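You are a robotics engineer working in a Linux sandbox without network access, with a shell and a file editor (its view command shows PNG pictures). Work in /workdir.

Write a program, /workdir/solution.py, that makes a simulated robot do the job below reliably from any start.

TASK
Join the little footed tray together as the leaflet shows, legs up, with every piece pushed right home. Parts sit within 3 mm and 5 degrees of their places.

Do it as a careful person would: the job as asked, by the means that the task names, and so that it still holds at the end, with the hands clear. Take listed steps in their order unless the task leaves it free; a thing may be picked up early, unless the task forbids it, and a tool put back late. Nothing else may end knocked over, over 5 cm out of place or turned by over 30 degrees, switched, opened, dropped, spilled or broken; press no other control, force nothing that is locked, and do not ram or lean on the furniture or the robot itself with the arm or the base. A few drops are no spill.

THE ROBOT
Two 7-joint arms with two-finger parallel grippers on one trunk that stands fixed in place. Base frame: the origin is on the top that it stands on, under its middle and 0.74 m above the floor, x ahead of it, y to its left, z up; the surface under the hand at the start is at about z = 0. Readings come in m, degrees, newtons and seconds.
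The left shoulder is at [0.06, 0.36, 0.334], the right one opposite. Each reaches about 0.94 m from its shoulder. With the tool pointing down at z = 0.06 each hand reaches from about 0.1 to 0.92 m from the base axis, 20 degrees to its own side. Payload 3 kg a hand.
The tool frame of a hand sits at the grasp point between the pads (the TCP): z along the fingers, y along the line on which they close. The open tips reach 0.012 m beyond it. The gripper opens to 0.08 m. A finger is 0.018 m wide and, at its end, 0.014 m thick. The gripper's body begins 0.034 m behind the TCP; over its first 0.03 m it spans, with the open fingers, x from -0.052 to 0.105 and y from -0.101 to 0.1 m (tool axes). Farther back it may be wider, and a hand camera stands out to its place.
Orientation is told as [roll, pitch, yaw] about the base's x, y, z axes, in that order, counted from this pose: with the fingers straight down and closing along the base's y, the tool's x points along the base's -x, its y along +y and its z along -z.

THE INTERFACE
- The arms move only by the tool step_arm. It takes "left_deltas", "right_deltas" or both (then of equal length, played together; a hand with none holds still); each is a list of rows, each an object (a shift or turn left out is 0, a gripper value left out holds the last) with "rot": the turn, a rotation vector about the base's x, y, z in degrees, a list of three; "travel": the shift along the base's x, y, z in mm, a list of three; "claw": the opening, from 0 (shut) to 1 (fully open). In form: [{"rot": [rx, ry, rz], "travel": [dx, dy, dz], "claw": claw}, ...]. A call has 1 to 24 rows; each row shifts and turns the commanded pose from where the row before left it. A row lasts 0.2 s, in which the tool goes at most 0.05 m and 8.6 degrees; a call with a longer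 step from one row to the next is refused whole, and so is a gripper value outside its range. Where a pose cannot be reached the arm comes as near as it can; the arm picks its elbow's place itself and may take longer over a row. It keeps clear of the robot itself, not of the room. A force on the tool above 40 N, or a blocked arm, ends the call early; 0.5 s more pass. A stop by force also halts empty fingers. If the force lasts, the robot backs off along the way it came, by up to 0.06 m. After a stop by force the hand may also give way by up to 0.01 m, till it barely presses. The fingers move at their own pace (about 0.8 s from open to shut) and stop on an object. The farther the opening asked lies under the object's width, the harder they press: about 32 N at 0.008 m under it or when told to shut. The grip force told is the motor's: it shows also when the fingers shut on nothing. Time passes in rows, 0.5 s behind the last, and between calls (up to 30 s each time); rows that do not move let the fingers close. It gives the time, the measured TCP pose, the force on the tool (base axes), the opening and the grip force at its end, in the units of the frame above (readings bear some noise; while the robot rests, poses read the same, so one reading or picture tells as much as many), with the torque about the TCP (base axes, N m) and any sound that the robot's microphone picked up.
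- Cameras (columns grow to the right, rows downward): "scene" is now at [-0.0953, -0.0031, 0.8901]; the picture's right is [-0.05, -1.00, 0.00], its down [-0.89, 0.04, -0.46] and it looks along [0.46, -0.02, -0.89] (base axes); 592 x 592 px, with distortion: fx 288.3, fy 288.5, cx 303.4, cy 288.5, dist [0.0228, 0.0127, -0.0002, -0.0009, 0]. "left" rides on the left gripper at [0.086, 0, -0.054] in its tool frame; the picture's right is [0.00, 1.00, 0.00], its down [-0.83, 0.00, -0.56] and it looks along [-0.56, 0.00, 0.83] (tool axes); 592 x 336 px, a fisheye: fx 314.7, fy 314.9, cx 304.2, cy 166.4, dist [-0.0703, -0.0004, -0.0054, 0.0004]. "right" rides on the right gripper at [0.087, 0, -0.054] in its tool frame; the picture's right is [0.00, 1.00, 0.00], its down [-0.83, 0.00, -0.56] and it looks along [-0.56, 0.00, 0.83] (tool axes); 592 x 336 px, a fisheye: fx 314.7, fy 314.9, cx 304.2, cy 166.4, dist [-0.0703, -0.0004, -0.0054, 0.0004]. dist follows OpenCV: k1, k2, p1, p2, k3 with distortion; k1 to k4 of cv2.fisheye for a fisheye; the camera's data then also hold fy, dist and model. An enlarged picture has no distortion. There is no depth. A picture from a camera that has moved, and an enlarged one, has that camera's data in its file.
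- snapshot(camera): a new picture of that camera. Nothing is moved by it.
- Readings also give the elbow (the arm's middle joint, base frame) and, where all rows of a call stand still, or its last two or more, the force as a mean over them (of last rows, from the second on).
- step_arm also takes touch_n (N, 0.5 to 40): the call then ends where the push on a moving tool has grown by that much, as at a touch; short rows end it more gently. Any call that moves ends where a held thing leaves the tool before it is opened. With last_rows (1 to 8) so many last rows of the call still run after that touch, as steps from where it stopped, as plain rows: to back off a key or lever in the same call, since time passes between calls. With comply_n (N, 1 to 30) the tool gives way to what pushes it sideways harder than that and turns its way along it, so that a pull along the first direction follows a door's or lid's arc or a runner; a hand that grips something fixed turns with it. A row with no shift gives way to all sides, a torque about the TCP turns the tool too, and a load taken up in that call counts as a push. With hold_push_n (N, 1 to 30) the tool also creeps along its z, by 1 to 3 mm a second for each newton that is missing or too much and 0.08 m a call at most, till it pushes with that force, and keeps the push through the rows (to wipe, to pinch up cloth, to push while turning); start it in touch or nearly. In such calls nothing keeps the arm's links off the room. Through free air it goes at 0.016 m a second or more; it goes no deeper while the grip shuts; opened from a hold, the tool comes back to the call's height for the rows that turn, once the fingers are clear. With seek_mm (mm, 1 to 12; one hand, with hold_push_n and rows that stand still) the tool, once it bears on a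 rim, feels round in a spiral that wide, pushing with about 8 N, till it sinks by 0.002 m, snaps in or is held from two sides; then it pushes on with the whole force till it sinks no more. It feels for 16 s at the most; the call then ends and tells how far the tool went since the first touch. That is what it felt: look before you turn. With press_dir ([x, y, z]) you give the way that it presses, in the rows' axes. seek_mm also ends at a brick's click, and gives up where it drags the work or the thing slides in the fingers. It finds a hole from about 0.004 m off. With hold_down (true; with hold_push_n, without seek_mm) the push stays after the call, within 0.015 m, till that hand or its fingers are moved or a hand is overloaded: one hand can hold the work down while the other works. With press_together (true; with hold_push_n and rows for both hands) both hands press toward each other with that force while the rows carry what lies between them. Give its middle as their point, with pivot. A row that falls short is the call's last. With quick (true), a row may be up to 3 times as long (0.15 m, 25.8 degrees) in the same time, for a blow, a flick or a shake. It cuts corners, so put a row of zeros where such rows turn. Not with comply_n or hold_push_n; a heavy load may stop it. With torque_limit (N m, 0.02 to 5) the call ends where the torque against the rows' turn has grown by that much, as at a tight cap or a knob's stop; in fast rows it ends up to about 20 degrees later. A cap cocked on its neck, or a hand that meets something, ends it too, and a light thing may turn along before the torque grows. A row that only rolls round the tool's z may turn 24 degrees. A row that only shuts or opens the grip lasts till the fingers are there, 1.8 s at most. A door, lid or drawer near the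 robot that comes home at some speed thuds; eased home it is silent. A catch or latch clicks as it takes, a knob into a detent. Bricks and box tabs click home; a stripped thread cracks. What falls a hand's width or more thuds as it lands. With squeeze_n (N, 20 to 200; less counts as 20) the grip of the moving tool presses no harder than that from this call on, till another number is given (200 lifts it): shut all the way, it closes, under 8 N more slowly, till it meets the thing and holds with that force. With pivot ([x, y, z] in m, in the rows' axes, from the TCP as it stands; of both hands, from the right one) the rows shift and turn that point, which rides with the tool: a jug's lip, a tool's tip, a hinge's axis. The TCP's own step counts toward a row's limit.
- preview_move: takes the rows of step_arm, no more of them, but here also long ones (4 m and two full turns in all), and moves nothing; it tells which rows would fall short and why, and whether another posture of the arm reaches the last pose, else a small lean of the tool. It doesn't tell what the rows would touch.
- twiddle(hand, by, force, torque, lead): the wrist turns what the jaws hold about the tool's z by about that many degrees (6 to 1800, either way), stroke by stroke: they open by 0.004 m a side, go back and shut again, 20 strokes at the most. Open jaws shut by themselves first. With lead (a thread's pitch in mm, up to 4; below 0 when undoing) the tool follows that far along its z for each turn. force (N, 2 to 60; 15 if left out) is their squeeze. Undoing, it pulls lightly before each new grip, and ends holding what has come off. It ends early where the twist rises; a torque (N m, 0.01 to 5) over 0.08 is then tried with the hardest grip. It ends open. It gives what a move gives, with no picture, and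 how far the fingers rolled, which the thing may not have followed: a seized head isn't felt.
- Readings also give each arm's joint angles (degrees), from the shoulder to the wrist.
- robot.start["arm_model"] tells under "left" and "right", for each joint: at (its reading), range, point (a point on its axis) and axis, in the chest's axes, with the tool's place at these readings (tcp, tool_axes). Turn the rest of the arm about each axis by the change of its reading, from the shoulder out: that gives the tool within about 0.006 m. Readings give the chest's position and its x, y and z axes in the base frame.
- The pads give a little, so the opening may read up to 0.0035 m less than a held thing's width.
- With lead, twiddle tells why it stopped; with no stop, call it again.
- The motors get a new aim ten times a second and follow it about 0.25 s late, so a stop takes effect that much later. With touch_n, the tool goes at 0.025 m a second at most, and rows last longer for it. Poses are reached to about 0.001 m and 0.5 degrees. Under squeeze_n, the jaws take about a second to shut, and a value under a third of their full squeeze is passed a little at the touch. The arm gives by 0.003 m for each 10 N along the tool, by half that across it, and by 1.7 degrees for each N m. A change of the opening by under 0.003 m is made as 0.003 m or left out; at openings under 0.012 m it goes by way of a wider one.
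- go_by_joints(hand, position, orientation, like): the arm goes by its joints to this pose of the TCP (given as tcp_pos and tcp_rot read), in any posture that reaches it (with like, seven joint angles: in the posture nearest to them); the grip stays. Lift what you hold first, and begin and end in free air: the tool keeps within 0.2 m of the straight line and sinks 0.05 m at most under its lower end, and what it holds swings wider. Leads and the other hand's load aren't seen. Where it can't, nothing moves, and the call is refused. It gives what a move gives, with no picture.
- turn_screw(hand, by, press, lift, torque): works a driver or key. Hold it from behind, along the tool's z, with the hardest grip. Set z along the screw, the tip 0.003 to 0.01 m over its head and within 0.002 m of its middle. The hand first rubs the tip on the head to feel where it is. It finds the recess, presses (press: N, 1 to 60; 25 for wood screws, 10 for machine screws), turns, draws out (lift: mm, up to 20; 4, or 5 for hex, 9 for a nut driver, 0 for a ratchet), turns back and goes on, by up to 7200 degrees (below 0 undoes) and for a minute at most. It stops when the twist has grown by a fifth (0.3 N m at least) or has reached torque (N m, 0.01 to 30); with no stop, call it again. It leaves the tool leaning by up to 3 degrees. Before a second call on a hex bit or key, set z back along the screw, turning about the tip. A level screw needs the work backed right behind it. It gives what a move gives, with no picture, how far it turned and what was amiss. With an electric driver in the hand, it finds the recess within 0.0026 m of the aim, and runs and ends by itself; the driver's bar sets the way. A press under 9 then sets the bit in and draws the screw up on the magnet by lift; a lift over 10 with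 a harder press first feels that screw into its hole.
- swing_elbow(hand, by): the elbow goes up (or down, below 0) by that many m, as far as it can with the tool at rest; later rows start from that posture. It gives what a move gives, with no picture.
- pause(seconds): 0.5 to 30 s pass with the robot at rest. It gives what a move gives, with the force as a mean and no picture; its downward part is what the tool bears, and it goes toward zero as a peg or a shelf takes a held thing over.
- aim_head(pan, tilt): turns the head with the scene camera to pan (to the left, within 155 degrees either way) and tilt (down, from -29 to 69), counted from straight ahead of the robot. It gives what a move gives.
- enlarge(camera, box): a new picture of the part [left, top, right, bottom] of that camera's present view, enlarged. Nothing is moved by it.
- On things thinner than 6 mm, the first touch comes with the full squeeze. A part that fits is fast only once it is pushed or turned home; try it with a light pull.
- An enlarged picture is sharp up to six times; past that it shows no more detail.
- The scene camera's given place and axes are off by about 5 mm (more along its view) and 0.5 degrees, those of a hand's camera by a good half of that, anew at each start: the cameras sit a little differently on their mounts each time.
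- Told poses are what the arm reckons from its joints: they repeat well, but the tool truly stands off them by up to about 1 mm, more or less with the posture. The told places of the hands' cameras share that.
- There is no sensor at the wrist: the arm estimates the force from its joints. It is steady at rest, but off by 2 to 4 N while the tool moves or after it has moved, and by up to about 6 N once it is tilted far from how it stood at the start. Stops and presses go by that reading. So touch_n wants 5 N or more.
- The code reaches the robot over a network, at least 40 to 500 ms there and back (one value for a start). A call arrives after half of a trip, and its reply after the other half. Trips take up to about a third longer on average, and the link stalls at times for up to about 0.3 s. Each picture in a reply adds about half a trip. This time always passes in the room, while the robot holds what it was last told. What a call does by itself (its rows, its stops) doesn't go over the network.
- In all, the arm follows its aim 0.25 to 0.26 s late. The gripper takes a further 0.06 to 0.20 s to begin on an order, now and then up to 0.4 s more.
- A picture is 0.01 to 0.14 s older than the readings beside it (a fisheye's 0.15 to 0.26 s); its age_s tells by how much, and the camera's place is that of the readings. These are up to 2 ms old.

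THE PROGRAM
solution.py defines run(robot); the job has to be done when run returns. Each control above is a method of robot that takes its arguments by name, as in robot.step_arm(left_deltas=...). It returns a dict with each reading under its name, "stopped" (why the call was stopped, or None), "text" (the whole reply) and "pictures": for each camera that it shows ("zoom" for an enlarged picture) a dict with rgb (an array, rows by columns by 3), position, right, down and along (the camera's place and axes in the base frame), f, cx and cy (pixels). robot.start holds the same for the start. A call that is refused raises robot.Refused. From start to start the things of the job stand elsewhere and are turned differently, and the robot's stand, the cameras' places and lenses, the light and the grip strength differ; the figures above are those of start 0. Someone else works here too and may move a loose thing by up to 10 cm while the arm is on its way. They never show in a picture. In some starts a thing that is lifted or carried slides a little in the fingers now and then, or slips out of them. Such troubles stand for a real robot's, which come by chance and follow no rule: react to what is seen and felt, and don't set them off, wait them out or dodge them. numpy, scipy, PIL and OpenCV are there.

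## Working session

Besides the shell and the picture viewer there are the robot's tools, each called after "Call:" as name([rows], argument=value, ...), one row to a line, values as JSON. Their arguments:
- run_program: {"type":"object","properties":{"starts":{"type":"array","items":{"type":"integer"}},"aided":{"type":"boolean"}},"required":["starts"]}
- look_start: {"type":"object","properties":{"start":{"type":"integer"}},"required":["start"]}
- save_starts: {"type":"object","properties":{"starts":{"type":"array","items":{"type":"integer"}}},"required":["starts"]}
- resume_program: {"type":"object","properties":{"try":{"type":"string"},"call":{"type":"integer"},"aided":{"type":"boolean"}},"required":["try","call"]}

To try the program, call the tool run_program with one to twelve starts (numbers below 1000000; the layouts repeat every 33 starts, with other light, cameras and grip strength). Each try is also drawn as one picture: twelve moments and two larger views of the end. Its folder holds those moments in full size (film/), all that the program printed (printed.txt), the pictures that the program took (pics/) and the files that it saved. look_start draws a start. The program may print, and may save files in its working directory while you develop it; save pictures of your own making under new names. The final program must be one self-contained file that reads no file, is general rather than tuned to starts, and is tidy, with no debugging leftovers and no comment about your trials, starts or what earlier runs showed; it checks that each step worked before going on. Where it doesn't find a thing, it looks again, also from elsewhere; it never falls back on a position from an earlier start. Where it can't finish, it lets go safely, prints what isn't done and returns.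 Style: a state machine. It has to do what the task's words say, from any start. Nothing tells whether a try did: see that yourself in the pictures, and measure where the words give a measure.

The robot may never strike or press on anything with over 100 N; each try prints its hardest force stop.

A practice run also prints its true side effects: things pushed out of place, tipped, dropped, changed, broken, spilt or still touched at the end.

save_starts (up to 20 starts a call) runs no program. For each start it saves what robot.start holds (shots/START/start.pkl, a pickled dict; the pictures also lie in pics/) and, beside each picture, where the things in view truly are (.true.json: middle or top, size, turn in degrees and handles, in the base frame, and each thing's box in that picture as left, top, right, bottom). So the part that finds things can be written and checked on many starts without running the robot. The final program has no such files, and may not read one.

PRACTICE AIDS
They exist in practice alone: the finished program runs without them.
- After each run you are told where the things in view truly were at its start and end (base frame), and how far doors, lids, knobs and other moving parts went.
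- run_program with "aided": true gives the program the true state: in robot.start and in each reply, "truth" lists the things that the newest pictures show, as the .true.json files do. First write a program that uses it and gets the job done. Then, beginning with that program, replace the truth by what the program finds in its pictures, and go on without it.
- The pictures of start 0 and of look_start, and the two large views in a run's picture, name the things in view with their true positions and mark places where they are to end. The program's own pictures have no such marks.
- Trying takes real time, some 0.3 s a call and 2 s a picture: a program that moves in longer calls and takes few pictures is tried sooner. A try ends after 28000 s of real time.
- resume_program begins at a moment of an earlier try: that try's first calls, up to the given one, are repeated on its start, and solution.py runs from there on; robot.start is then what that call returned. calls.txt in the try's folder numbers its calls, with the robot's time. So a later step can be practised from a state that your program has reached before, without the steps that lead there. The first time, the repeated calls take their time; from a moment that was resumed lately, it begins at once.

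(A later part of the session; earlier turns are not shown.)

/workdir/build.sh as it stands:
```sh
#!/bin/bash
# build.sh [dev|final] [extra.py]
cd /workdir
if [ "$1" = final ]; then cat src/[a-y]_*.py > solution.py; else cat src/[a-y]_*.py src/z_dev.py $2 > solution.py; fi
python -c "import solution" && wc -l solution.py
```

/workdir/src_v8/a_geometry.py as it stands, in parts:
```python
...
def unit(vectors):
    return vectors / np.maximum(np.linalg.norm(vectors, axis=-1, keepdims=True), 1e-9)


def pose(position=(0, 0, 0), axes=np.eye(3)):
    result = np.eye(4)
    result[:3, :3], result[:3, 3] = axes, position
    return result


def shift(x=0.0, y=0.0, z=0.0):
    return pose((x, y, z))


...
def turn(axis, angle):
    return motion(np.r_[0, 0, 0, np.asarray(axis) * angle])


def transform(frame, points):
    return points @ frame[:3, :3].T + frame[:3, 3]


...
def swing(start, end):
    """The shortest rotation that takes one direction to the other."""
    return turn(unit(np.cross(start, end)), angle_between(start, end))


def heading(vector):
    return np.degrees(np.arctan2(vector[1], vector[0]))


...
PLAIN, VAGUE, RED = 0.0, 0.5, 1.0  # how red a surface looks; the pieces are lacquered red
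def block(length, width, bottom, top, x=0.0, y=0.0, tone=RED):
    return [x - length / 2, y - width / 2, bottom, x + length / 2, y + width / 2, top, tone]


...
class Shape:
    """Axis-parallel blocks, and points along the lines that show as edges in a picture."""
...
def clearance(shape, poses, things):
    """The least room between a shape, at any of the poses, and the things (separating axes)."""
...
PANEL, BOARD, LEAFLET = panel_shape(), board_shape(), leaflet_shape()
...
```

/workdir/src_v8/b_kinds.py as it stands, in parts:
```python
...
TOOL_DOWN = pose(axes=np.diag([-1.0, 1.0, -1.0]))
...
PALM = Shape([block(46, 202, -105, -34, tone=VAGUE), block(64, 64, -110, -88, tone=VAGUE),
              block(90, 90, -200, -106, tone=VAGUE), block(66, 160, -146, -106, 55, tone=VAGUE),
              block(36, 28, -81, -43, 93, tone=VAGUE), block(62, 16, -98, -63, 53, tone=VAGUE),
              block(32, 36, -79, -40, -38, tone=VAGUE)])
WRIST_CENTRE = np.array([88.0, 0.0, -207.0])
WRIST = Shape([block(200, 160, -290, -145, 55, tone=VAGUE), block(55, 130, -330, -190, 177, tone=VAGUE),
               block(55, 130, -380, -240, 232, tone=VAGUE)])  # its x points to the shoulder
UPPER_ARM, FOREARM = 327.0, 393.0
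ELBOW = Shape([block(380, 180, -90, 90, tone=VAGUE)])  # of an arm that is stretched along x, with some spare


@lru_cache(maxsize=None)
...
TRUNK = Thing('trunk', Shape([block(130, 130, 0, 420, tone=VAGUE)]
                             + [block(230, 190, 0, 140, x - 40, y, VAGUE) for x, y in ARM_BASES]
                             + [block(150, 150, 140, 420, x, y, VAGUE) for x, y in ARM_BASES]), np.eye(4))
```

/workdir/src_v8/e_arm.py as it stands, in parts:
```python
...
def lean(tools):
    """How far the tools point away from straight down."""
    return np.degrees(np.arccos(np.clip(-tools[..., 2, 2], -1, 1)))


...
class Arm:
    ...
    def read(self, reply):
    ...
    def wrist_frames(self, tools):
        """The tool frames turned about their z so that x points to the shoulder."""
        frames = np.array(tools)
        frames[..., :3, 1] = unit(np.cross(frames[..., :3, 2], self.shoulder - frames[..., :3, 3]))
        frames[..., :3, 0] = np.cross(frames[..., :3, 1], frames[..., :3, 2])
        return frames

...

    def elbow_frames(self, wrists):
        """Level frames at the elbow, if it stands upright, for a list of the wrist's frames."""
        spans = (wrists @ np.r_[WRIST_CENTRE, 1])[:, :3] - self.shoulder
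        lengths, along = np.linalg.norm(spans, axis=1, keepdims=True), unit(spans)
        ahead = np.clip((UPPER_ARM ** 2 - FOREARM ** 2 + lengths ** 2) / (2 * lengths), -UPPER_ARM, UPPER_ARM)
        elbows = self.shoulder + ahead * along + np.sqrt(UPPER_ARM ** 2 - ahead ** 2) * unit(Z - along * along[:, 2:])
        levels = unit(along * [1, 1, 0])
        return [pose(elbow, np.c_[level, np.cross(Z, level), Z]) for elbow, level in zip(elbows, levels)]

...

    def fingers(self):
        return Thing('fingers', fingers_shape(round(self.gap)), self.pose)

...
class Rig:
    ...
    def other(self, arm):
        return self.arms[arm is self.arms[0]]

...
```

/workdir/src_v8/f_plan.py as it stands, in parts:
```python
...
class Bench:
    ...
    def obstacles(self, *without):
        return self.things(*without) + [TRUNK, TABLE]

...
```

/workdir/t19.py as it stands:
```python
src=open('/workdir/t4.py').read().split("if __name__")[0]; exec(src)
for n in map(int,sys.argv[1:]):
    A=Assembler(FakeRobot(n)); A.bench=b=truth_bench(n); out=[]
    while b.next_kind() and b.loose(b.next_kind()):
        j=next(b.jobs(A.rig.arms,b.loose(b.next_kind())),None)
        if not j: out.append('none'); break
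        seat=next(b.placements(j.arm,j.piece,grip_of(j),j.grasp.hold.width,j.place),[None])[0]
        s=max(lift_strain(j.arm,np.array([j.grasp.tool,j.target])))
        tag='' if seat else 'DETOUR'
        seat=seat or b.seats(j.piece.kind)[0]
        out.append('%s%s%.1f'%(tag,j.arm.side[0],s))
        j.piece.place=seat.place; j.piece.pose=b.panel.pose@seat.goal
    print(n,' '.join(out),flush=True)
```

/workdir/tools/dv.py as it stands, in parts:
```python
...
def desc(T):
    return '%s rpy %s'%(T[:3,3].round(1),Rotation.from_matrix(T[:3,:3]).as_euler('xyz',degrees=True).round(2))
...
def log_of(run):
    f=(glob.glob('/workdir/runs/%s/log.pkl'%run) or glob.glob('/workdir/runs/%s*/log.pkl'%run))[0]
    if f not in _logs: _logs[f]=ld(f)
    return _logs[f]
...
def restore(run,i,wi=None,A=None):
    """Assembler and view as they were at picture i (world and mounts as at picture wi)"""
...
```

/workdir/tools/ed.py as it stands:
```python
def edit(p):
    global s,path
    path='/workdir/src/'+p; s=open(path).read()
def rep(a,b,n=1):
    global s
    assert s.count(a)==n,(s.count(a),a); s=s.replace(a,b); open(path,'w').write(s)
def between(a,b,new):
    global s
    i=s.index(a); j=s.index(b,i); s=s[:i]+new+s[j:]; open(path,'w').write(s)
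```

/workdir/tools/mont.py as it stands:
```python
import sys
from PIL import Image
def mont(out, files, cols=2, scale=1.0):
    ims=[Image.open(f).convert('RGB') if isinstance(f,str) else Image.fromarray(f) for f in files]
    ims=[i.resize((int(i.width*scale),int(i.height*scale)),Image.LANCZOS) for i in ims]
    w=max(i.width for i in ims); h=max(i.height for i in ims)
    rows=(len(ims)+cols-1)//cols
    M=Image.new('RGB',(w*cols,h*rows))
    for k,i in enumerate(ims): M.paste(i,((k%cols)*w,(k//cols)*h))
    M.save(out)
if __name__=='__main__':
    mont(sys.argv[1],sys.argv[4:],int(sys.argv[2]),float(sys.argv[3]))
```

```bash
cd /workdir && cat > /tmp/e1.py <<'EOF'
exec(open('/workdir/tools/ed.py').read())
edit('e_arm.py')
between("    def elbow_frames(self, wrists):", "    def fingers(self):", '''    def elbow_frames(self, wrists, up=Z):
        """Frames at the elbow, if that sticks out toward up, for a list of the wrist's frames."""
        spans = (wrists @ np.r_[WRIST_CENTRE, 1])[:, :3] - self.shoulder
        lengths, along = np.linalg.norm(spans, axis=1, keepdims=True), unit(spans)
        ahead = np.clip((UPPER_ARM ** 2 - FOREARM ** 2 + lengths ** 2) / (2 * lengths), -UPPER_ARM, UPPER_ARM)
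        elbows = ahead * along + np.sqrt(UPPER_ARM ** 2 - ahead ** 2) * np.cross(unit(np.cross(along, up)), along)
        return [shift(*self.shoulder + elbow) @ turn(Z, heading(span)) for elbow, span in zip(elbows, spans)]

    def forearm_frames(self, wrists):
        """Frames at the wrist whose z points to the elbow, if that lies over as far as the tool does."""
        centres = (wrists @ np.r_[WRIST_CENTRE, 1])[:, :3]
        return [shift(*centre) @ swing(Z, elbow[:3, 3] - centre)
                for centre, elbow in zip(centres, self.elbow_frames(wrists, -wrists[:, :3, 2]))]

    def room(self, tools, things):
        """The least room around the hand and the arm at the tool poses; the arm minds the trunk itself."""
        foreign, wrists = [thing for thing in things if thing is not TRUNK], self.wrist_frames(tools)
        tall = [thing for thing in foreign if thing.shape is LEAFLET]
        return min(clearance(PALM, tools, things), clearance(WRIST, wrists, foreign),
                   clearance(ELBOW, self.elbow_frames(wrists), tall),
                   clearance(LOWER_ARM, self.forearm_frames(wrists[lean(wrists) > 62]), tall))

''')
edit('b_kinds.py') if 'ELBOW = Shape' in open('/workdir/src/b_kinds.py').read() else edit('a_geometry.py')
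rep("with some spare\n", "with some spare\nLOWER_ARM = Shape([block(140, 140, 0, FOREARM + 70, tone=VAGUE)])\n")
EOF
python /tmp/e1.py && cat > t40.py <<'EOF'
exec(open('/workdir/tools/dv.py').read())
L=log_of('038_start80')
for i,e in enumerate(L['pics']):
    if e['state']=='hand_over':
        A,v=restore('038_start80',i)
        for a in A.rig.arms:
            w=a.wrist_frames([a.pose]); tall=[A.bench.leaflet]
            print(i,a.side,'lean %.0f'%lean(a.pose),'elbow',a.elbow.round(),'laid',a.elbow_frames(w,-w[:,:3,2])[0][:3,3].round(),'up',a.elbow_frames(w)[0][:3,3].round(),'room %.0f'%a.room([a.pose],A.bench.obstacles(a.held or A.rig.other(a).held)),'forearm %.0f'%clearance(LOWER_ARM,a.forearm_frames(w),tall))
EOF
python t40.py
```

```text
16 left lean 0 elbow [ 65. 291. 653.] laid [ 96. 328. 657.] up [ 97. 328. 657.] room 100 forearm 100
16 right lean 0 elbow [   1. -310.  651.] laid [  47. -370.  660.] up [  47. -371.  660.] room 100 forearm 100
17 left lean 0 elbow [ 65. 291. 653.] laid [ 96. 328. 657.] up [ 97. 328. 657.] room 100 forearm 100
17 right lean 0 elbow [   1. -310.  651.] laid [  47. -370.  660.] up [  47. -371.  660.] room 100 forearm 100
26 left lean 0 elbow [ 89. 321. 657.] laid [ 96. 329. 657.] up [ 96. 329. 657.] room 100 forearm 100
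26 right lean 0 elbow [   2. -310.  652.] laid [  48. -369.  661.] up [  48. -370.  661.] room 100 forearm 100
27 left lean 0 elbow [ 89. 321. 657.] laid [ 96. 329. 657.] up [ 96. 329. 657.] room 100 forearm 100
27 right lean 0 elbow [   2. -310.  652.] laid [  48. -369.  661.] up [  48. -370.  661.] room 100 forearm 100
98 left lean 83 elbow [307. 573. 348.] laid [306. 576. 341.] up [313. 327. 539.] room -48 forearm -48
98 right lean 82 elbow [ 160. -305.  640.] laid [ 346. -515.  365.] up [ 181. -267.  623.] room 55 forearm 100
99 left lean 83 elbow [307. 573. 348.] laid [306. 576. 341.] up [313. 327. 539.] room -48 forearm -48
99 right lean 82 elbow [ 160. -305.  640.] laid [ 346. -515.  365.] up [ 181. -267.  623.] room 55 forearm 100
105 left lean 83 elbow [308. 573. 343.] laid [307. 574. 339.] up [315. 327. 536.] room -49 forearm -49
105 right lean 83 elbow [ 158. -306.  641.] laid [ 347. -514.  366.] up [ 179. -267.  624.] room 59 forearm 100
106 left lean 83 elbow [308. 573. 343.] laid [307. 574. 339.] up [315. 327. 536.] room -49 forearm -49
106 right lean 83 elbow [ 158. -306.  641.] laid [ 347. -514.  366.] up [ 179. -267.  624.] room 59 forearm 100
116 left lean 75 elbow [300. 327. 553.] laid [364. 467. 388.] up [279. 264. 556.] room 31 forearm 31
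116 right lean 75 elbow [ 193. -657.  363.] laid [ 184. -659.  378.] up [ 194. -343.  632.] room 100 forearm 100
117 left lean 75 elbow [300. 327. 553.] laid [364. 467. 388.] up [279. 264. 556.] room 31 forearm 31
117 right lean 75 elbow [ 193. -657.  363.] laid [ 184. -659.  378.] up [ 194. -343.  632.] room 100 forearm 100
123 left lean 68 elbow [109. 318. 654.] laid [270. 485. 551.] up [140. 307. 646.] room 22 forearm 100
123 right lean 68 elbow [ 212. -354.  623.] laid [ 276. -573.  456.] up [ 222. -343.  618.] room 100 forearm 100
124 left lean 68 elbow [109. 318. 654.] laid [270. 485. 551.] up [140. 307. 646.] room 22 forearm 100
124 right lean 68 elbow [ 212. -354.  623.] laid [ 276. -573.  456.] up [ 222. -343.  618.] room 100 forearm 100
```

```bash
cd /workdir && (timeout 560 python t19.py $(seq 0 16) > /tmp/p1.txt 2>&1 & timeout 560 python t19.py $(seq 17 32) > /tmp/p2.txt 2>&1; wait); cat /tmp/p1.txt /tmp/p2.txt
```

```text
0 r0.0 l0.0 r0.0 l0.0 l0.0 r0.0 r0.0 l0.0 r0.0 l0.0 l0.4 r0.5
1 r0.0 l0.0 l0.0 r0.0 r0.0 l0.0 r0.0 l0.0 r0.0 l0.0 l0.1 l0.1
2 r0.0 l0.0 l0.0 r0.0 r0.0 l0.0 l0.0 r0.0 r0.0 l0.0 r0.1 r0.0
3 l0.0 r0.0 l0.0 r0.0 l0.0 r0.0 l0.0 r0.0 r0.0 l0.1 r0.2 r0.4
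4 r0.0 l0.0 l0.0 r0.0 r0.0 l0.0 r0.0 l0.0 r0.0 l0.0 l0.0 l0.1
5 r0.0 l0.0 r0.0 l0.0 l0.0 r0.0 r0.0 l0.0 r0.0 l0.0 r0.0 l0.1
6 r0.0 l0.0 l0.0 r0.0 l0.0 r0.0 l0.0 r0.0 l0.0 r0.0 r0.4 l0.6
7 l0.0 r0.0 r0.0 l0.1 l0.0 r0.0 l0.0 r0.0 r0.0 l0.0 r0.0 r0.2
8 l0.0
9 l0.0 r0.0 l0.0 r0.0 r0.0 l0.0 l0.0 r0.0 r0.0 l0.0 r0.0 l0.8
10 l0.0 r0.0 r0.1 l0.0 r0.0 l0.0 r0.0 l0.3 r0.1 r0.0 r0.1 r0.4
11 r0.0 l0.0 l0.0 r0.0 l0.0 r0.0 r0.0 l0.0 l0.0 r0.0 r0.2 l0.0
12 l0.0 r0.0 l0.0 r0.0 r0.0 l0.0 l0.0 r0.0 r0.0 l0.0 l0.0 l0.1
13 l0.0 r0.0 l0.1 r0.1 l0.0 r0.0 r0.0 l0.0 r0.0 l0.0 l0.2 r0.3
14 l0.2
15 r0.0 l0.0 l0.0 r0.0 r0.0 l0.0 r0.0 l0.0 r0.0 l0.6 l0.0 r0.0
16 l0.0 r0.0 r0.0 l0.0 l0.0 r0.0 r0.0 l0.0 l0.0 r0.0 r0.2 r0.0
17 r0.0 l0.0 l0.0 r0.0 r0.0 l0.0 l0.0 r0.0 r0.0 l0.0 r0.3 l0.4
18 l0.0 r0.0 r0.0 l0.0 l0.0 r0.0 l0.0 r0.0 l0.0 r0.0 r0.2 l0.2
19 l0.0 r0.0 r0.0 l0.0 l0.0 r0.0 l0.0 r0.0 l0.0 r0.0 r0.1 l0.5
20 r0.0 l0.0 l0.0 r0.0 r0.0 l0.0 l0.0 r0.0 r0.1 l0.1 l0.0 r0.0
21 l0.0
22 r0.0 l0.0 l0.0 r0.0 r0.0 l0.0 l0.0 r0.0 r0.0 l0.0 l0.1 r0.5
23 l0.0 l0.2 l0.0 l0.6 l0.0 l0.0 l0.2 l0.1 l0.0 l0.0 l0.0 l0.0
24 r0.3 l1.1 r0.2 DETOURl0.2 l0.3 r0.0 l0.4 r2.1 r1.6 l1.0 l0.4 l0.9
25 r0.0 l0.0 l0.0 r0.0 r0.0 l0.0 r0.0 l0.0 r0.0 l0.0 r0.0 l0.2
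26 r0.0 l0.0 l0.0 r0.0 r0.0 l0.0 r0.0 l0.0 l0.0 l0.2 l0.2 r0.3
27 r0.0 l0.0 r0.0 l0.0 r0.0 l0.0 r0.0 l0.0 l0.1 l0.1 l0.1 r0.3
28 r0.0 l0.0 r0.0 l0.0 l0.0 r0.0 l0.0 r0.0 r0.0 r0.1 l0.4 r0.4
29 r0.0 l0.0 l0.0 r0.0 l0.0 r0.0 r0.0 l0.0 r0.1 l0.2 l0.3 r0.5
30 r0.1 l0.0 l0.0 r0.0 l0.0 r0.0 l0.0 l0.1 r0.0 l0.0 l0.1 r0.4
31 r0.0 l0.0 r0.0 l0.0 r0.0 l0.0 r0.0 l0.0 l0.0 r0.0 l0.1 l0.1
32 r0.0 l0.0 l0.0 r0.0 r0.0 r0.0 l0.1 l0.0 r0.0 l0.0 r0.0 l0.5
```

```bash
cd /workdir && sed 's#/workdir/src/#/workdir/src_v8/#' tools/dv.py > /tmp/dv8.py && sed 's#/workdir/tools/dv.py#/tmp/dv8.py#' t4.py > /tmp/t4_8.py && sed 's#/workdir/t4.py#/tmp/t4_8.py#' t19.py > /tmp/t19_8.py && time python /tmp/t19_8.py 24; head -5 t4.py; ./build.sh dev tools/hand_harness.py
```

```text
24 r0.3 l1.1 r0.2 DETOURl0.1 l0.3 r0.0 l0.4 r2.1 r1.6 l1.0 l0.4 l0.9
exec(open('/workdir/tools/dv.py').read())
class FakeRobot:
    class Refused(Exception): pass
    def __init__(s,n): s.start=ld('shots/%d/start.pkl'%n)
def truth_bench(n):
2202 solution.py
real	0m4.243s
user	0m4.418s
sys	0m0.084s
```

Call:
run_program(starts=[80,113], aided=true)

```text
start 80: the program ran to its end; ended at 1031 s after 628 calls; force stops 0; side effects: none; picture: runs/039_start80/film.png
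truly, at the start (base frame, m): footed tray panel middle [0.523, 0.077, 0.01], turned -41.0 degrees; square leg middle [0.352, -0.089, 0.07], turned 48.0 degrees; square leg middle [0.668, 0.188, 0.07], turned 50.0 degrees; square leg middle [0.219, -0.238, 0.07], turned 48.0 degrees; square leg middle [0.795, 0.343, 0.07], turned 50.0 degrees; long apron middle [0.325, -0.199, 0.028], turned 48.0 degrees; short apron middle [0.368, -0.236, 0.028], turned 48.0 degrees; long stretcher middle [0.243, -0.126, 0.022], turned 48.0 degrees; foot runner middle [0.185, -0.089, 0.023], turned -126.0 degrees; long apron middle [0.772, 0.232, 0.028], turned 50.0 degrees; short apron middle [0.816, 0.196, 0.028], turned 50.0 degrees; long stretcher middle [0.688, 0.302, 0.022], turned 50.0 degrees; foot runner middle [0.641, 0.341, 0.023], turned 50.0 degrees; footed tray leaflet middle [0.332, 0.389, 0.133], turned 49.0 degrees; first footed tray board middle [0.284, -0.162, 0.009], turned 48.0 degrees; second footed tray board middle [0.73, 0.267, 0.009], turned 50.0 degrees
truly, at the end (base frame, m): footed tray panel middle [0.523, 0.077, 0.01], turned -41.0 degrees; square leg middle [0.554, -0.044, 0.072], turned 138.0 degrees; square leg middle [0.492, 0.198, 0.072], turned 48.0 degrees; square leg middle [0.399, 0.093, 0.072], turned 138.0 degrees; square leg middle [0.646, 0.061, 0.072], turned 48.0 degrees; long apron middle [0.476, 0.025, 0.032], turned 139.0 degrees; short apron middle [0.445, 0.145, 0.032], turned 49.0 degrees; long stretcher middle [0.569, 0.129, 0.081], turned -42.0 degrees; foot runner middle [0.6, 0.009, 0.127], turned 48.0 degrees; long apron middle [0.569, 0.129, 0.032], turned -41.0 degrees; short apron middle [0.6, 0.009, 0.032], turned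 49.0 degrees; long stretcher middle [0.477, 0.025, 0.081], turned -41.0 degrees; foot runner middle [0.446, 0.145, 0.127], turned -132.0 degrees
Setback: test after hand-over, swivel 30.
The tray is joined.

start 113: the program ran to its end; ended at 1359 s after 732 calls; force stops 0; side effects: none; picture: runs/039_start113/film.png
truly, at the start (base frame, m): footed tray panel middle [0.523, 0.077, 0.01], turned -41.0 degrees; square leg middle [0.352, -0.089, 0.07], turned 48.0 degrees; square leg middle [0.668, 0.188, 0.07], turned 50.0 degrees; square leg middle [0.219, -0.238, 0.07], turned 48.0 degrees; square leg middle [0.795, 0.343, 0.07], turned 50.0 degrees; long apron middle [0.325, -0.199, 0.028], turned 48.0 degrees; short apron middle [0.368, -0.236, 0.028], turned 48.0 degrees; long stretcher middle [0.243, -0.126, 0.022], turned 48.0 degrees; foot runner middle [0.185, -0.089, 0.023], turned -126.0 degrees; long apron middle [0.772, 0.232, 0.028], turned 50.0 degrees; short apron middle [0.816, 0.196, 0.028], turned 50.0 degrees; long stretcher middle [0.688, 0.302, 0.022], turned 50.0 degrees; foot runner middle [0.641, 0.341, 0.023], turned 50.0 degrees; first footed tray board middle [0.284, -0.162, 0.009], turned 48.0 degrees; footed tray leaflet middle [0.332, 0.389, 0.133], turned 49.0 degrees; second footed tray board middle [0.73, 0.267, 0.009], turned 50.0 degrees
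truly, at the end (base frame, m): footed tray panel middle [0.524, 0.077, 0.01], turned -41.0 degrees; square leg middle [0.555, -0.044, 0.072], turned 139.0 degrees; square leg middle [0.493, 0.198, 0.072], turned 49.0 degrees; square leg middle [0.4, 0.093, 0.072], turned -131.0 degrees; square leg middle [0.647, 0.062, 0.072], turned 49.0 degrees; long apron middle [0.477, 0.024, 0.032], turned 139.0 degrees; short apron middle [0.446, 0.145, 0.032], turned 49.0 degrees; long stretcher middle [0.57, 0.13, 0.081], turned 139.0 degrees; foot runner middle [0.446, 0.145, 0.127], turned 49.0 degrees; long apron middle [0.57, 0.13, 0.032], turned 139.0 degrees; short apron middle [0.601, 0.009, 0.032], turned 49.0 degrees; long stretcher middle [0.478, 0.024, 0.081], turned 139.0 degrees; foot runner middle [0.601, 0.009, 0.127], turned -131.0 degrees
Setback: the left arm was stopped: stopped in row 17 (left hand): the held thing left the 
Setback: a joined short apron is not where it was.
Setback: the left arm was stopped: stopped in row 6 (left hand): the arm was blocked (fore
The tray is joined.
1014 the left forearm leant on something, up to 43 N
```

```bash
cd /workdir; grep -n "leant\|Setback\|FORCED" runs/039_start113/log.txt | cut -c1-330; n=$(grep -n "leant" runs/039_start113/log.txt | head -1 | cut -d: -f1); sed -n "$((n-45)),$((n+14))p" runs/039_start113/log.txt | cut -c1-260
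```

```text
151:FORCED hand-over long apron lean 0 [36.  0. 24.]
524:Setback: the left arm was stopped: stopped in row 17 (left hand): the held thing left the tool; the commanded pose is now the measured one.
758:Setback: a joined short apron is not where it was.
857:FORCED hand-over stretcher lean 30 [-50.    0.    5.2]
908:FORCED hand-over stretcher lean 30 [60.   0.   5.2]
910:    l [564.  -72.9 278.9] [ -10.   -73.6 -104.9] F[-1.1  1.4 -0.9] gap 26.0 j[-35  78  83] the left forearm leant on something, up to 43 N | hardest press of base, trunk or arm so far: 42 N | stops so far: 1 | stopped in row 6 (left hand): the arm was blocked (
911:Setback: the left arm was stopped: stopped in row 6 (left hand): the arm was blocked (forearm on something outside); the commanded pose is now the measured one.
1057:FORCED hand-over foot runner lean 30 [-82.    0.    6.9]
1128:FORCED hand-over foot runner lean 30 [46.   0.   6.9]
    straighten left [-58.6, -23.6, 0.6, 130.1, 0.2, 73.2, -0.3] None
[carry] t=951 cpu=99 
[line_up] t=955 cpu=99 
   pic 92 right
   track panel 9 q 0.68 [-1.3  0.7  0.4 -0.   0.   0. ] sd 0.8
   track panel 9 q 0.68 [-1.6  2.  -0.4 -0.1 -0.  -0. ] sd 5.0
   pic 93 scene
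   track stretcher 1 q 0.79 [ 0.7 -0.4 -0.4  0.  -0.1  0.1] sd 0.5
   track stretcher 1 q 0.80 [ 0.8 -0.4 -0.3 -0.2 -0.3  0.3] sd 5.0
[insert] t=956 cpu=99 
    r [446.   51.8 158.5] [  0.  -15.1 138.6] F[0.6 1.6 1.5] gap 27.1 j[22 19 23] 
      off [-0.01, 0.09, 77.23, 0.12, 0.09, -0.18] view 139
    r [445.9  51.8 150.2] [  0.  -15.1 138.6] F[0.1 0.6 0. ] gap 27.1 j[22 20 22] 
      off [-0.11, 0.09, 68.93, 0.12, 0.09, -0.18] view 139
    r [446.2  52.  141.5] [  0.  -15.1 138.6] F[0.6 0.  0.4] gap 27.1 j[22 21 22] 
      off [0.19, 0.29, 60.23, 0.12, 0.09, -0.18] view 139
    r [446.2  52.  141.6] [  0.  -15.1 138.6] F[0.6 0.1 0.5] gap 27.1 j[22 21 22] 
      off [0.19, 0.29, 60.33, 0.12, 0.09, -0.18] view 139
    r [445.5  51.8  81.1] [ -0.1 -14.9 138.7] F[0.9 0.2 2.2] gap 27.1 j[23 29 21] 
      off [-0.49, 0.14, -0.03, 0.06, -0.12, -0.1] view 139
   height left -0.0
[press] t=967 cpu=99 
[release] t=968 cpu=99 
    r [453.1  46.3 115.1] [  0.  -14.9 138.6] F[2.4 1.  1.6] gap 40.9 j[21 25 22] 
   pic 94 right
   track panel 10 q 0.74 [-0.   0.8 -0.2 -0.  -0.  -0. ] sd 0.8
   track panel 10 q 0.74 [-0.   0.8 -0.2 -0.  -0.  -0. ] sd 5.0
   pic 95 scene
   track stretcher 1 q 0.75 [ 0.1  0.1  0.1  0.  -0.   0.1] sd 0.8
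   track stretcher 1 q 0.75 [ 0.1 -0.1  0.   1.  -0.1  0.2] sd 3.0
   misfit stretcher xy 0.3 z -0.1..-0.0
Joined a stretcher.
[choose] t=975 cpu=100 
    straighten right [-58.5, -23.4, 0.3, 129.9, 0.3, 73.4, -0.4] None
[approach] t=986 cpu=101 left stretcher cost 1.50 open 46 place None
   pic 96 left
   track stretcher 1 q 0.81 [ 0.6  0.   0.1  0.  -0.   0.1] sd 0.8
   track stretcher 1 q 0.81 [ 0.6  0.   0.2 -0.   0.   0.2] sd 5.0
[grasp] t=994 cpu=101 
    l [334.  -24.3 155.4] [ 0.1 30.3 48.4] F[ 0.8  1.2 -1.4] gap 47.0 j[-7 10 55] 
    l [287.5 -76.1  32.8] [ 0.1 30.3 48.5] F[-0.8  2.6 -0.5] gap 47.0 j[12 36 44] 
    l [287.5 -76.   32.8] [ 0.1 30.3 48.4] F[-0.8  2.5 -0.5] gap 26.0 j[12 36 44] 
    l [287.2 -75.9  52.3] [ 0.1 30.3 48.5] F[-0.2  2.3 -2.4] gap 26.0 j[11 33 45] 
FORCED hand-over stretcher lean 30 [60.   0.   5.2]
[hand_over] t=1005 cpu=101 
    l [564.  -72.9 278.9] [ -10.   -73.6 -104.9] F[-1.1  1.4 -0.9] gap 26.0 j[-35  78  83] the left forearm leant on something, up to 43 N | hardest press of base, trunk or arm so far: 42 N | stops so far: 1 | stopped in row 6 (left hand): the arm was blocked 
Setback: the left arm was stopped: stopped in row 6 (left hand): the arm was blocked (forearm on something outside); the commanded pose is now the measured one.
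[recover] t=1014 cpu=101 
[step_aside] t=1016 cpu=101 
    l [563.9 -72.9 278.9] [ -10.2  -73.6 -104.7] F[-1.2  1.3 -0.9] gap 26.0 j[-35  78  83] hardest press of base, trunk or arm so far: 42 N | stops so far: 1
    l [564.1 -72.6 420.1] [ -10.2  -73.6 -104.7] F[ 0.7  0.3 -2.8] gap 26.0 j[-36  70  93] hardest press of base, trunk or arm so far: 42 N | stops so far: 1
    straighten left [39.2, -23.4, 1.4, 129.9, 0.4, 73.5, -0.4] None
   pic 97 scene
   track panel 10 q 0.73 [ 0.3 -0.9  0.5  0.  -0.  -0. ] sd 0.8
   track panel 10 q 0.73 [ 0.3 -0.9  0.5  0.  -0.1 -0. ] sd 5.0
[carry] t=1025 cpu=102 
[hand_over] t=1025 cpu=102 
   preview: right hand would fall short: row 12, 13 (row 12: joint 1 at its end (1 is at the shoulder); short by 0.02 m and 10.0 degrees; another posture of the arm reaches the last pose)
   unreachable right [array([501.,  22., 198.,  51., -55.,  43.]), array([553.,  27., 180.,  46., -59.,  38.]), array([553.,  27., 220.,  46., -59.,  38.]), array([711.,  41., 220.,  -0.,  -0.,  98.]), array([711.,  41.,  81.,  -0.,  -0.,  98.])] [0.6 0.6 0.6 
   preview: right hand would fall short: row 12, 13 (row 12: joint 1 at its end (1 is at the shoulder); short by 0.018 m and 9.0 degrees; another posture of the arm reaches the last pose)
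```

```bash
cd /workdir && cat > t41.py <<'EOF'
exec(open('/workdir/tools/dv.py').read())
A,v=restore('039_start113',96)
a=A.rig.arms[0]; tall=[A.bench.leaflet]; print(desc(A.bench.leaflet.pose))
T=pose((564,-72.9,278.9),Rotation.from_euler('xyz',[-10,-73.6,-104.9],degrees=True).as_matrix())@TOOL_DOWN
w=a.wrist_frames([T]); print(T[:3,2],transform(w[0],WRIST_CENTRE),lean(T))
print('laid',a.elbow_frames(w,-w[:,:3,2])[0][:3,3].round(),'up',a.elbow_frames(w)[0][:3,3].round(),'forearm %.0f'%clearance(LOWER_ARM,a.forearm_frames(w),tall),a.room([T],A.bench.obstacles()))
st=log_of('039_start113')['start']; m=st['arm_model']['left']
def fk(q):
    pts=np.array(m['point'])*1000; ax=np.array(m['axis'],float); tcp=np.array(m['tcp'])*1000; pts=np.r_[pts,[tcp]]
    for i in range(len(q)):
        R=Rotation.from_rotvec(ax[i]*(q[i]-m['at'][i]),degrees=True).as_matrix()
        pts[i+1:]=(pts[i+1:]-pts[i])@R.T+pts[i]; ax[i+1:]=ax[i+1:]@R.T
    return pts+np.array(st['chest position'])*1000
print(fk([-35,78,83,110]).round())
print(m['range'])
EOF
python t41.py; grep -n "step_arm" runs/039_start113/calls.txt | awk -F'[ ]' '{print}' | sed -n 1,3p | cut -c1-200; grep -n " 100[5-9]\.\| 101[0-4]\." runs/039_start113/calls.txt | cut -c1-200; sed -n 911,975p runs/039_start113/log.txt | cut -c1-200
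```

```text
[333.7 389.8  -1.3] rpy [-0.5   0.13 48.86]
[-0.41 -0.87 -0.28] [569.41 144.33 337.  ] 73.85602035104392
laid [360. 471. 399.] up [274. 269. 564.] forearm 42 41.65843044341534
[[ 60. 360. 334.]
 [ 60. 360. 334.]
 [313. 537. 400.]
 [362. 471. 390.]
 [548. 131. 332.]
 [548. 131. 332.]
 [537.  -4. 301.]
 [468. -73. 278.]]
[[-164.0, 164.0], [-99.0, 99.0], [-164.0, 164.0], [6.0, 174.0], [-164.0, 164.0], [-33.0, 179.0], [-209.0, 119.0]]
1:1 4.2 s step_arm
2:2 9.1 s step_arm
10:10 23.5 s step_arm
542:542 1005.4 s preview_move
543:543 1005.6 s preview_move
544:544 1011.2 s step_arm
545:545 1013.9 s step_arm
Setback: the left arm was stopped: stopped in row 6 (left hand): the arm was blocked (forearm on something outside); the commanded pose is now the measured one.
[recover] t=1014 cpu=101 
[step_aside] t=1016 cpu=101 
    l [563.9 -72.9 278.9] [ -10.2  -73.6 -104.7] F[-1.2  1.3 -0.9] gap 26.0 j[-35  78  83] hardest press of base, trunk or arm so far: 42 N | stops so far: 1
    l [564.1 -72.6 420.1] [ -10.2  -73.6 -104.7] F[ 0.7  0.3 -2.8] gap 26.0 j[-36  70  93] hardest press of base, trunk or arm so far: 42 N | stops so far: 1
    straighten left [39.2, -23.4, 1.4, 129.9, 0.4, 73.5, -0.4] None
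   pic 97 scene
   track panel 10 q 0.73 [ 0.3 -0.9  0.5  0.  -0.  -0. ] sd 0.8
   track panel 10 q 0.73 [ 0.3 -0.9  0.5  0.  -0.1 -0. ] sd 5.0
[carry] t=1025 cpu=102 
[hand_over] t=1025 cpu=102 
   preview: right hand would fall short: row 12, 13 (row 12: joint 1 at its end (1 is at the shoulder); short by 0.02 m and 10.0 degrees; another posture of the arm reaches the last pose)
   unreachable right [array([501.,  22., 198.,  51., -55.,  43.]), array([553.,  27., 180.,  46., -59.,  38.]), array([553.,  27., 220.,  46., -59.,  38.]), array([711.,  41., 220.,  -0.,  -0.,  98.])
   preview: right hand would fall short: row 12, 13 (row 12: joint 1 at its end (1 is at the shoulder); short by 0.018 m and 9.0 degrees; another posture of the arm reaches the last pose)
   unreachable right [array([500.,  22., 193.,  51., -55.,  43.]), array([552.,  27., 175.,  46., -59.,  38.]), array([552.,  27., 220.,  46., -59.,  38.]), array([713.,  40., 220.,  -0.,  -0.,  99.])
   preview: right hand would fall short: row 12, 13 (row 12: joint 1 at its end (1 is at the shoulder); short by 0.031 m and 14.0 degrees; another posture of the arm reaches the last pose)
   unreachable right [array([536.,  21., 205.,  63., -24.,  69.]), array([562.,  27., 178.,  60., -31.,  63.]), array([562.,  27., 220.,  60., -31.,  63.]), array([711.,  41., 220., -15.,  -2.,  98.])
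   preview: right hand would fall short: row 12 (row 12: the arm would meet the other arm; short by 0.014 m and 7.0 degrees; another posture of the arm reaches the last pose)
   unreachable right [array([499.,  22., 188.,  51., -55.,  43.]), array([551.,  27., 170.,  46., -59.,  38.]), array([551.,  27., 220.,  46., -59.,  38.]), array([715.,  39., 220.,  -0.,  -0., 100.])
   preview: right hand would fall short: row 12, 13 (row 12: joint 1 at its end (1 is at the shoulder); short by 0.029 m and 13.0 degrees; another posture of the arm reaches the last pose)
   unreachable right [array([536.,  21., 200.,  63., -24.,  69.]), array([562.,  27., 173.,  60., -31.,  63.]), array([562.,  27., 220.,  60., -31.,  63.]), array([713.,  40., 220., -15.,  -2.,  99.])
   preview: right hand would fall short: row 12 (row 12: the arm would meet the other arm; short by 0.03 m and 14.0 degrees; another posture of the arm reaches the last pose)
   unreachable right [array([535.,  21., 195.,  63., -24.,  69.]), array([562.,  27., 168.,  60., -31.,  63.]), array([562.,  27., 220.,  60., -31.,  63.]), array([715.,  39., 220., -15.,  -3., 100.])
   preview: right hand would fall short: row 12, 13 (row 12: joint 1 at its end (1 is at the shoulder); short by 0.041 m and 16.0 degrees; another posture of the arm reaches the last pose)
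   unreachable right [array([537.,  21., 224.,  63., -25.,  69.]), array([564.,  27., 197.,  60., -31.,  63.]), array([564.,  27., 220.,  60., -31.,  63.]), array([707.,  44., 220., -15.,  -1.,  95.])
   preview: right hand would fall short: row 12, 13 (row 12: joint 1 at its end (1 is at the shoulder); short by 0.043 m and 17.0 degrees; another posture of the arm reaches the last pose)
   unreachable right [array([537.,  21., 226.,  63., -25.,  69.]), array([564.,  27., 199.,  60., -31.,  63.]), array([564.,  27., 220.,  60., -31.,  63.]), array([707.,  44., 220., -15.,  -1.,  95.])
    l [568.1 -72.8 279.7] [   0.2  -74.7 -115.4] F[-0.6  0.4  1.4] gap 26.0 j[ 34  30 -12] hardest press of base, trunk or arm so far: 42 N | stops so far: 1
    r [ 526.2 -236.2  220.8] [  9.1 -69.   49.1] F[-0.2 -1.8 -4.7] gap 80.0 j[ 6 -2 -6] hardest press of base, trunk or arm so far: 42 N | stops so far: 1
    r [ 514.9 -186.2  203.7] [  0.5 -74.9  64.3] F[-1.2 -2.6 -4.5] gap 80.0 j[ 8  4 -4] hardest press of base, trunk or arm so far: 42 N | stops so far: 1
   pic 98 left
   pic 99 right
   track stretcher 1 q 0.74 [2.9 0.4 2.2 3.9 0.1 2.1] sd 1.5
   track stretcher 1 q 0.74 [2.9 0.5 2.2 4.4 0.1 2.4] sd 6.0
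    r [ 522.  -158.1  191.2] [ -5.2 -75.1  65.6] F[-0.5 -2.2 -4.1] gap 47.0 j[11  6 -1] hardest press of base, trunk or arm so far: 42 N | stops so far: 1
    r [ 550.9 -107.5  176.4] [ -5.1 -75.1  65.6] F[-2.1 -2.6 -4.2] gap 47.0 j[14 14  2] hardest press of base, trunk or arm so far: 42 N | stops so far: 1
    r [ 550.7 -107.9  176.5] [ -4.2 -75.5  64.7] F[-1.7 -2.8 -3.1] gap 26.5 j[14 14  2] hardest press of base, trunk or arm so far: 42 N | stops so far: 1
    l [568.2 -73.  279.9] [   0.4  -74.8 -115.5] F[-1.1  1.1  0.4] gap 40.1 j[ 34  30 -12] hardest press of base, trunk or arm so far: 42 N | stops so far: 1
    l [582.7 -41.7 288.5] [   0.4  -74.8 -115.5] F[-0.8 -1.  -0.9] gap 40.1 j[ 32  30 -13] hardest press of base, trunk or arm so far: 42 N | stops so far: 1
    l [594.3 -15.2 311.5] [   0.4  -74.8 -115.6] F[-0.2  0.2 -2.3] gap 80.0 j[ 30  28 -14] hardest press of base, trunk or arm so far: 42 N | stops so far: 1
    l [458.7 636.5 393.3] [-16.7  -9.2  16.2] F[ 0.6  0.3 -2.4] gap 80.0 j[  2 -19 -40] hardest press of base, trunk or arm so far: 42 N | stops so far: 1
    l [287.9 724.9 420.4] [-0.2  0.  57.9] F[ 0.7  3.1 -1.9] gap 80.0 j[-20 -28 -32] hardest press of base, trunk or arm so far: 42 N | stops so far: 1
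    straighten left [-58.5, -23.5, 0.3, 130.0, 0.3, 73.3, -0.5] None
[carry] t=1064 cpu=103 
    r [599.3 103.8 159.2] [ -0.4  -0.5 138.4] F[1.2 0.9 0.1] gap 26.5 j[48 40 -9] hardest press of base, trunk or arm so far: 42 N | stops so far: 1
    r [599.4 103.8 158.8] [ -0.2  -0.2 138.7] F[1.5 0.6 2.1] gap 26.5 j[48 40 -9] hardest press of base, trunk or arm so far: 42 N | stops so far: 1
[line_up] t=1070 cpu=103 
   pic 100 right
   track panel 10 q 0.79 [-0.7  0.5  0.2 -0.1  0.  -0.1] sd 0.8
   track panel 10 q 0.79 [-0.8  0.5  0.1 -0.1  0.1 -0.1] sd 5.0
   pic 101 scene
   track stretcher 1 q 0.81 [ 0.4 -0.5  0.7 -0.   0.  -0. ] sd 0.5
   track stretcher 1 q 0.82 [ 0.4 -0.5  0.8 -0.6  0.  -0. ] sd 5.0
[insert] t=1072 cpu=103 
    r [598.3 103.5 158.4] [ -0.2  -0.3 138.7] F[1.5 0.9 1.2] gap 26.5 j[48 40 -9] hardest press of base, trunk or arm so far: 42 N | stops so far: 1
      off [-0.15, -0.51, 77.04, 0.21, -0.14, 0.16] view 138
    r [598.4 103.7 150.7] [ -0.2  -0.3 138.7] F[ 0.4 -0.1 -0.4] gap 26.5 j[48 40 -9] hardest press of base, trunk or arm so far: 42 N | stops so far: 1
      off [-0.05, -0.31, 69.34, 0.21, -0.14, 0.16] view 138
    r [598.2 103.5 142. ] [ -0.2  -0.3 138.7] F[2.3 0.7 0.6] gap 26.5 j[48 41 -8] hardest press of base, trunk or arm so far: 42 N | stops so far: 1
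      off [-0.25, -0.51, 60.64, 0.21, -0.14, 0.16] view 138
    r [598.4 104.7 142. ] [ -0.2  -0.2 138.7] F[3.1 1.  1. ] gap 26.5 j[48 41 -8] hardest press of base, trunk or arm so far: 42 N | stops so far: 1
      off [-0.06, 0.7, 60.57, 0.14, -0.22, 0.16] view 138
    r [598.8 104.4  82.1] [ -0.3  -0.1 138.7] F[2.8 0.1 4. ] gap 26.5 j[48 47 -9] hardest press of base, trunk or arm so far: 42 N | stops so far: 1
      off [0.33, 0.4, 0.6, 0.15, -0.36, 0.16] view 138
   height left 0.6
```

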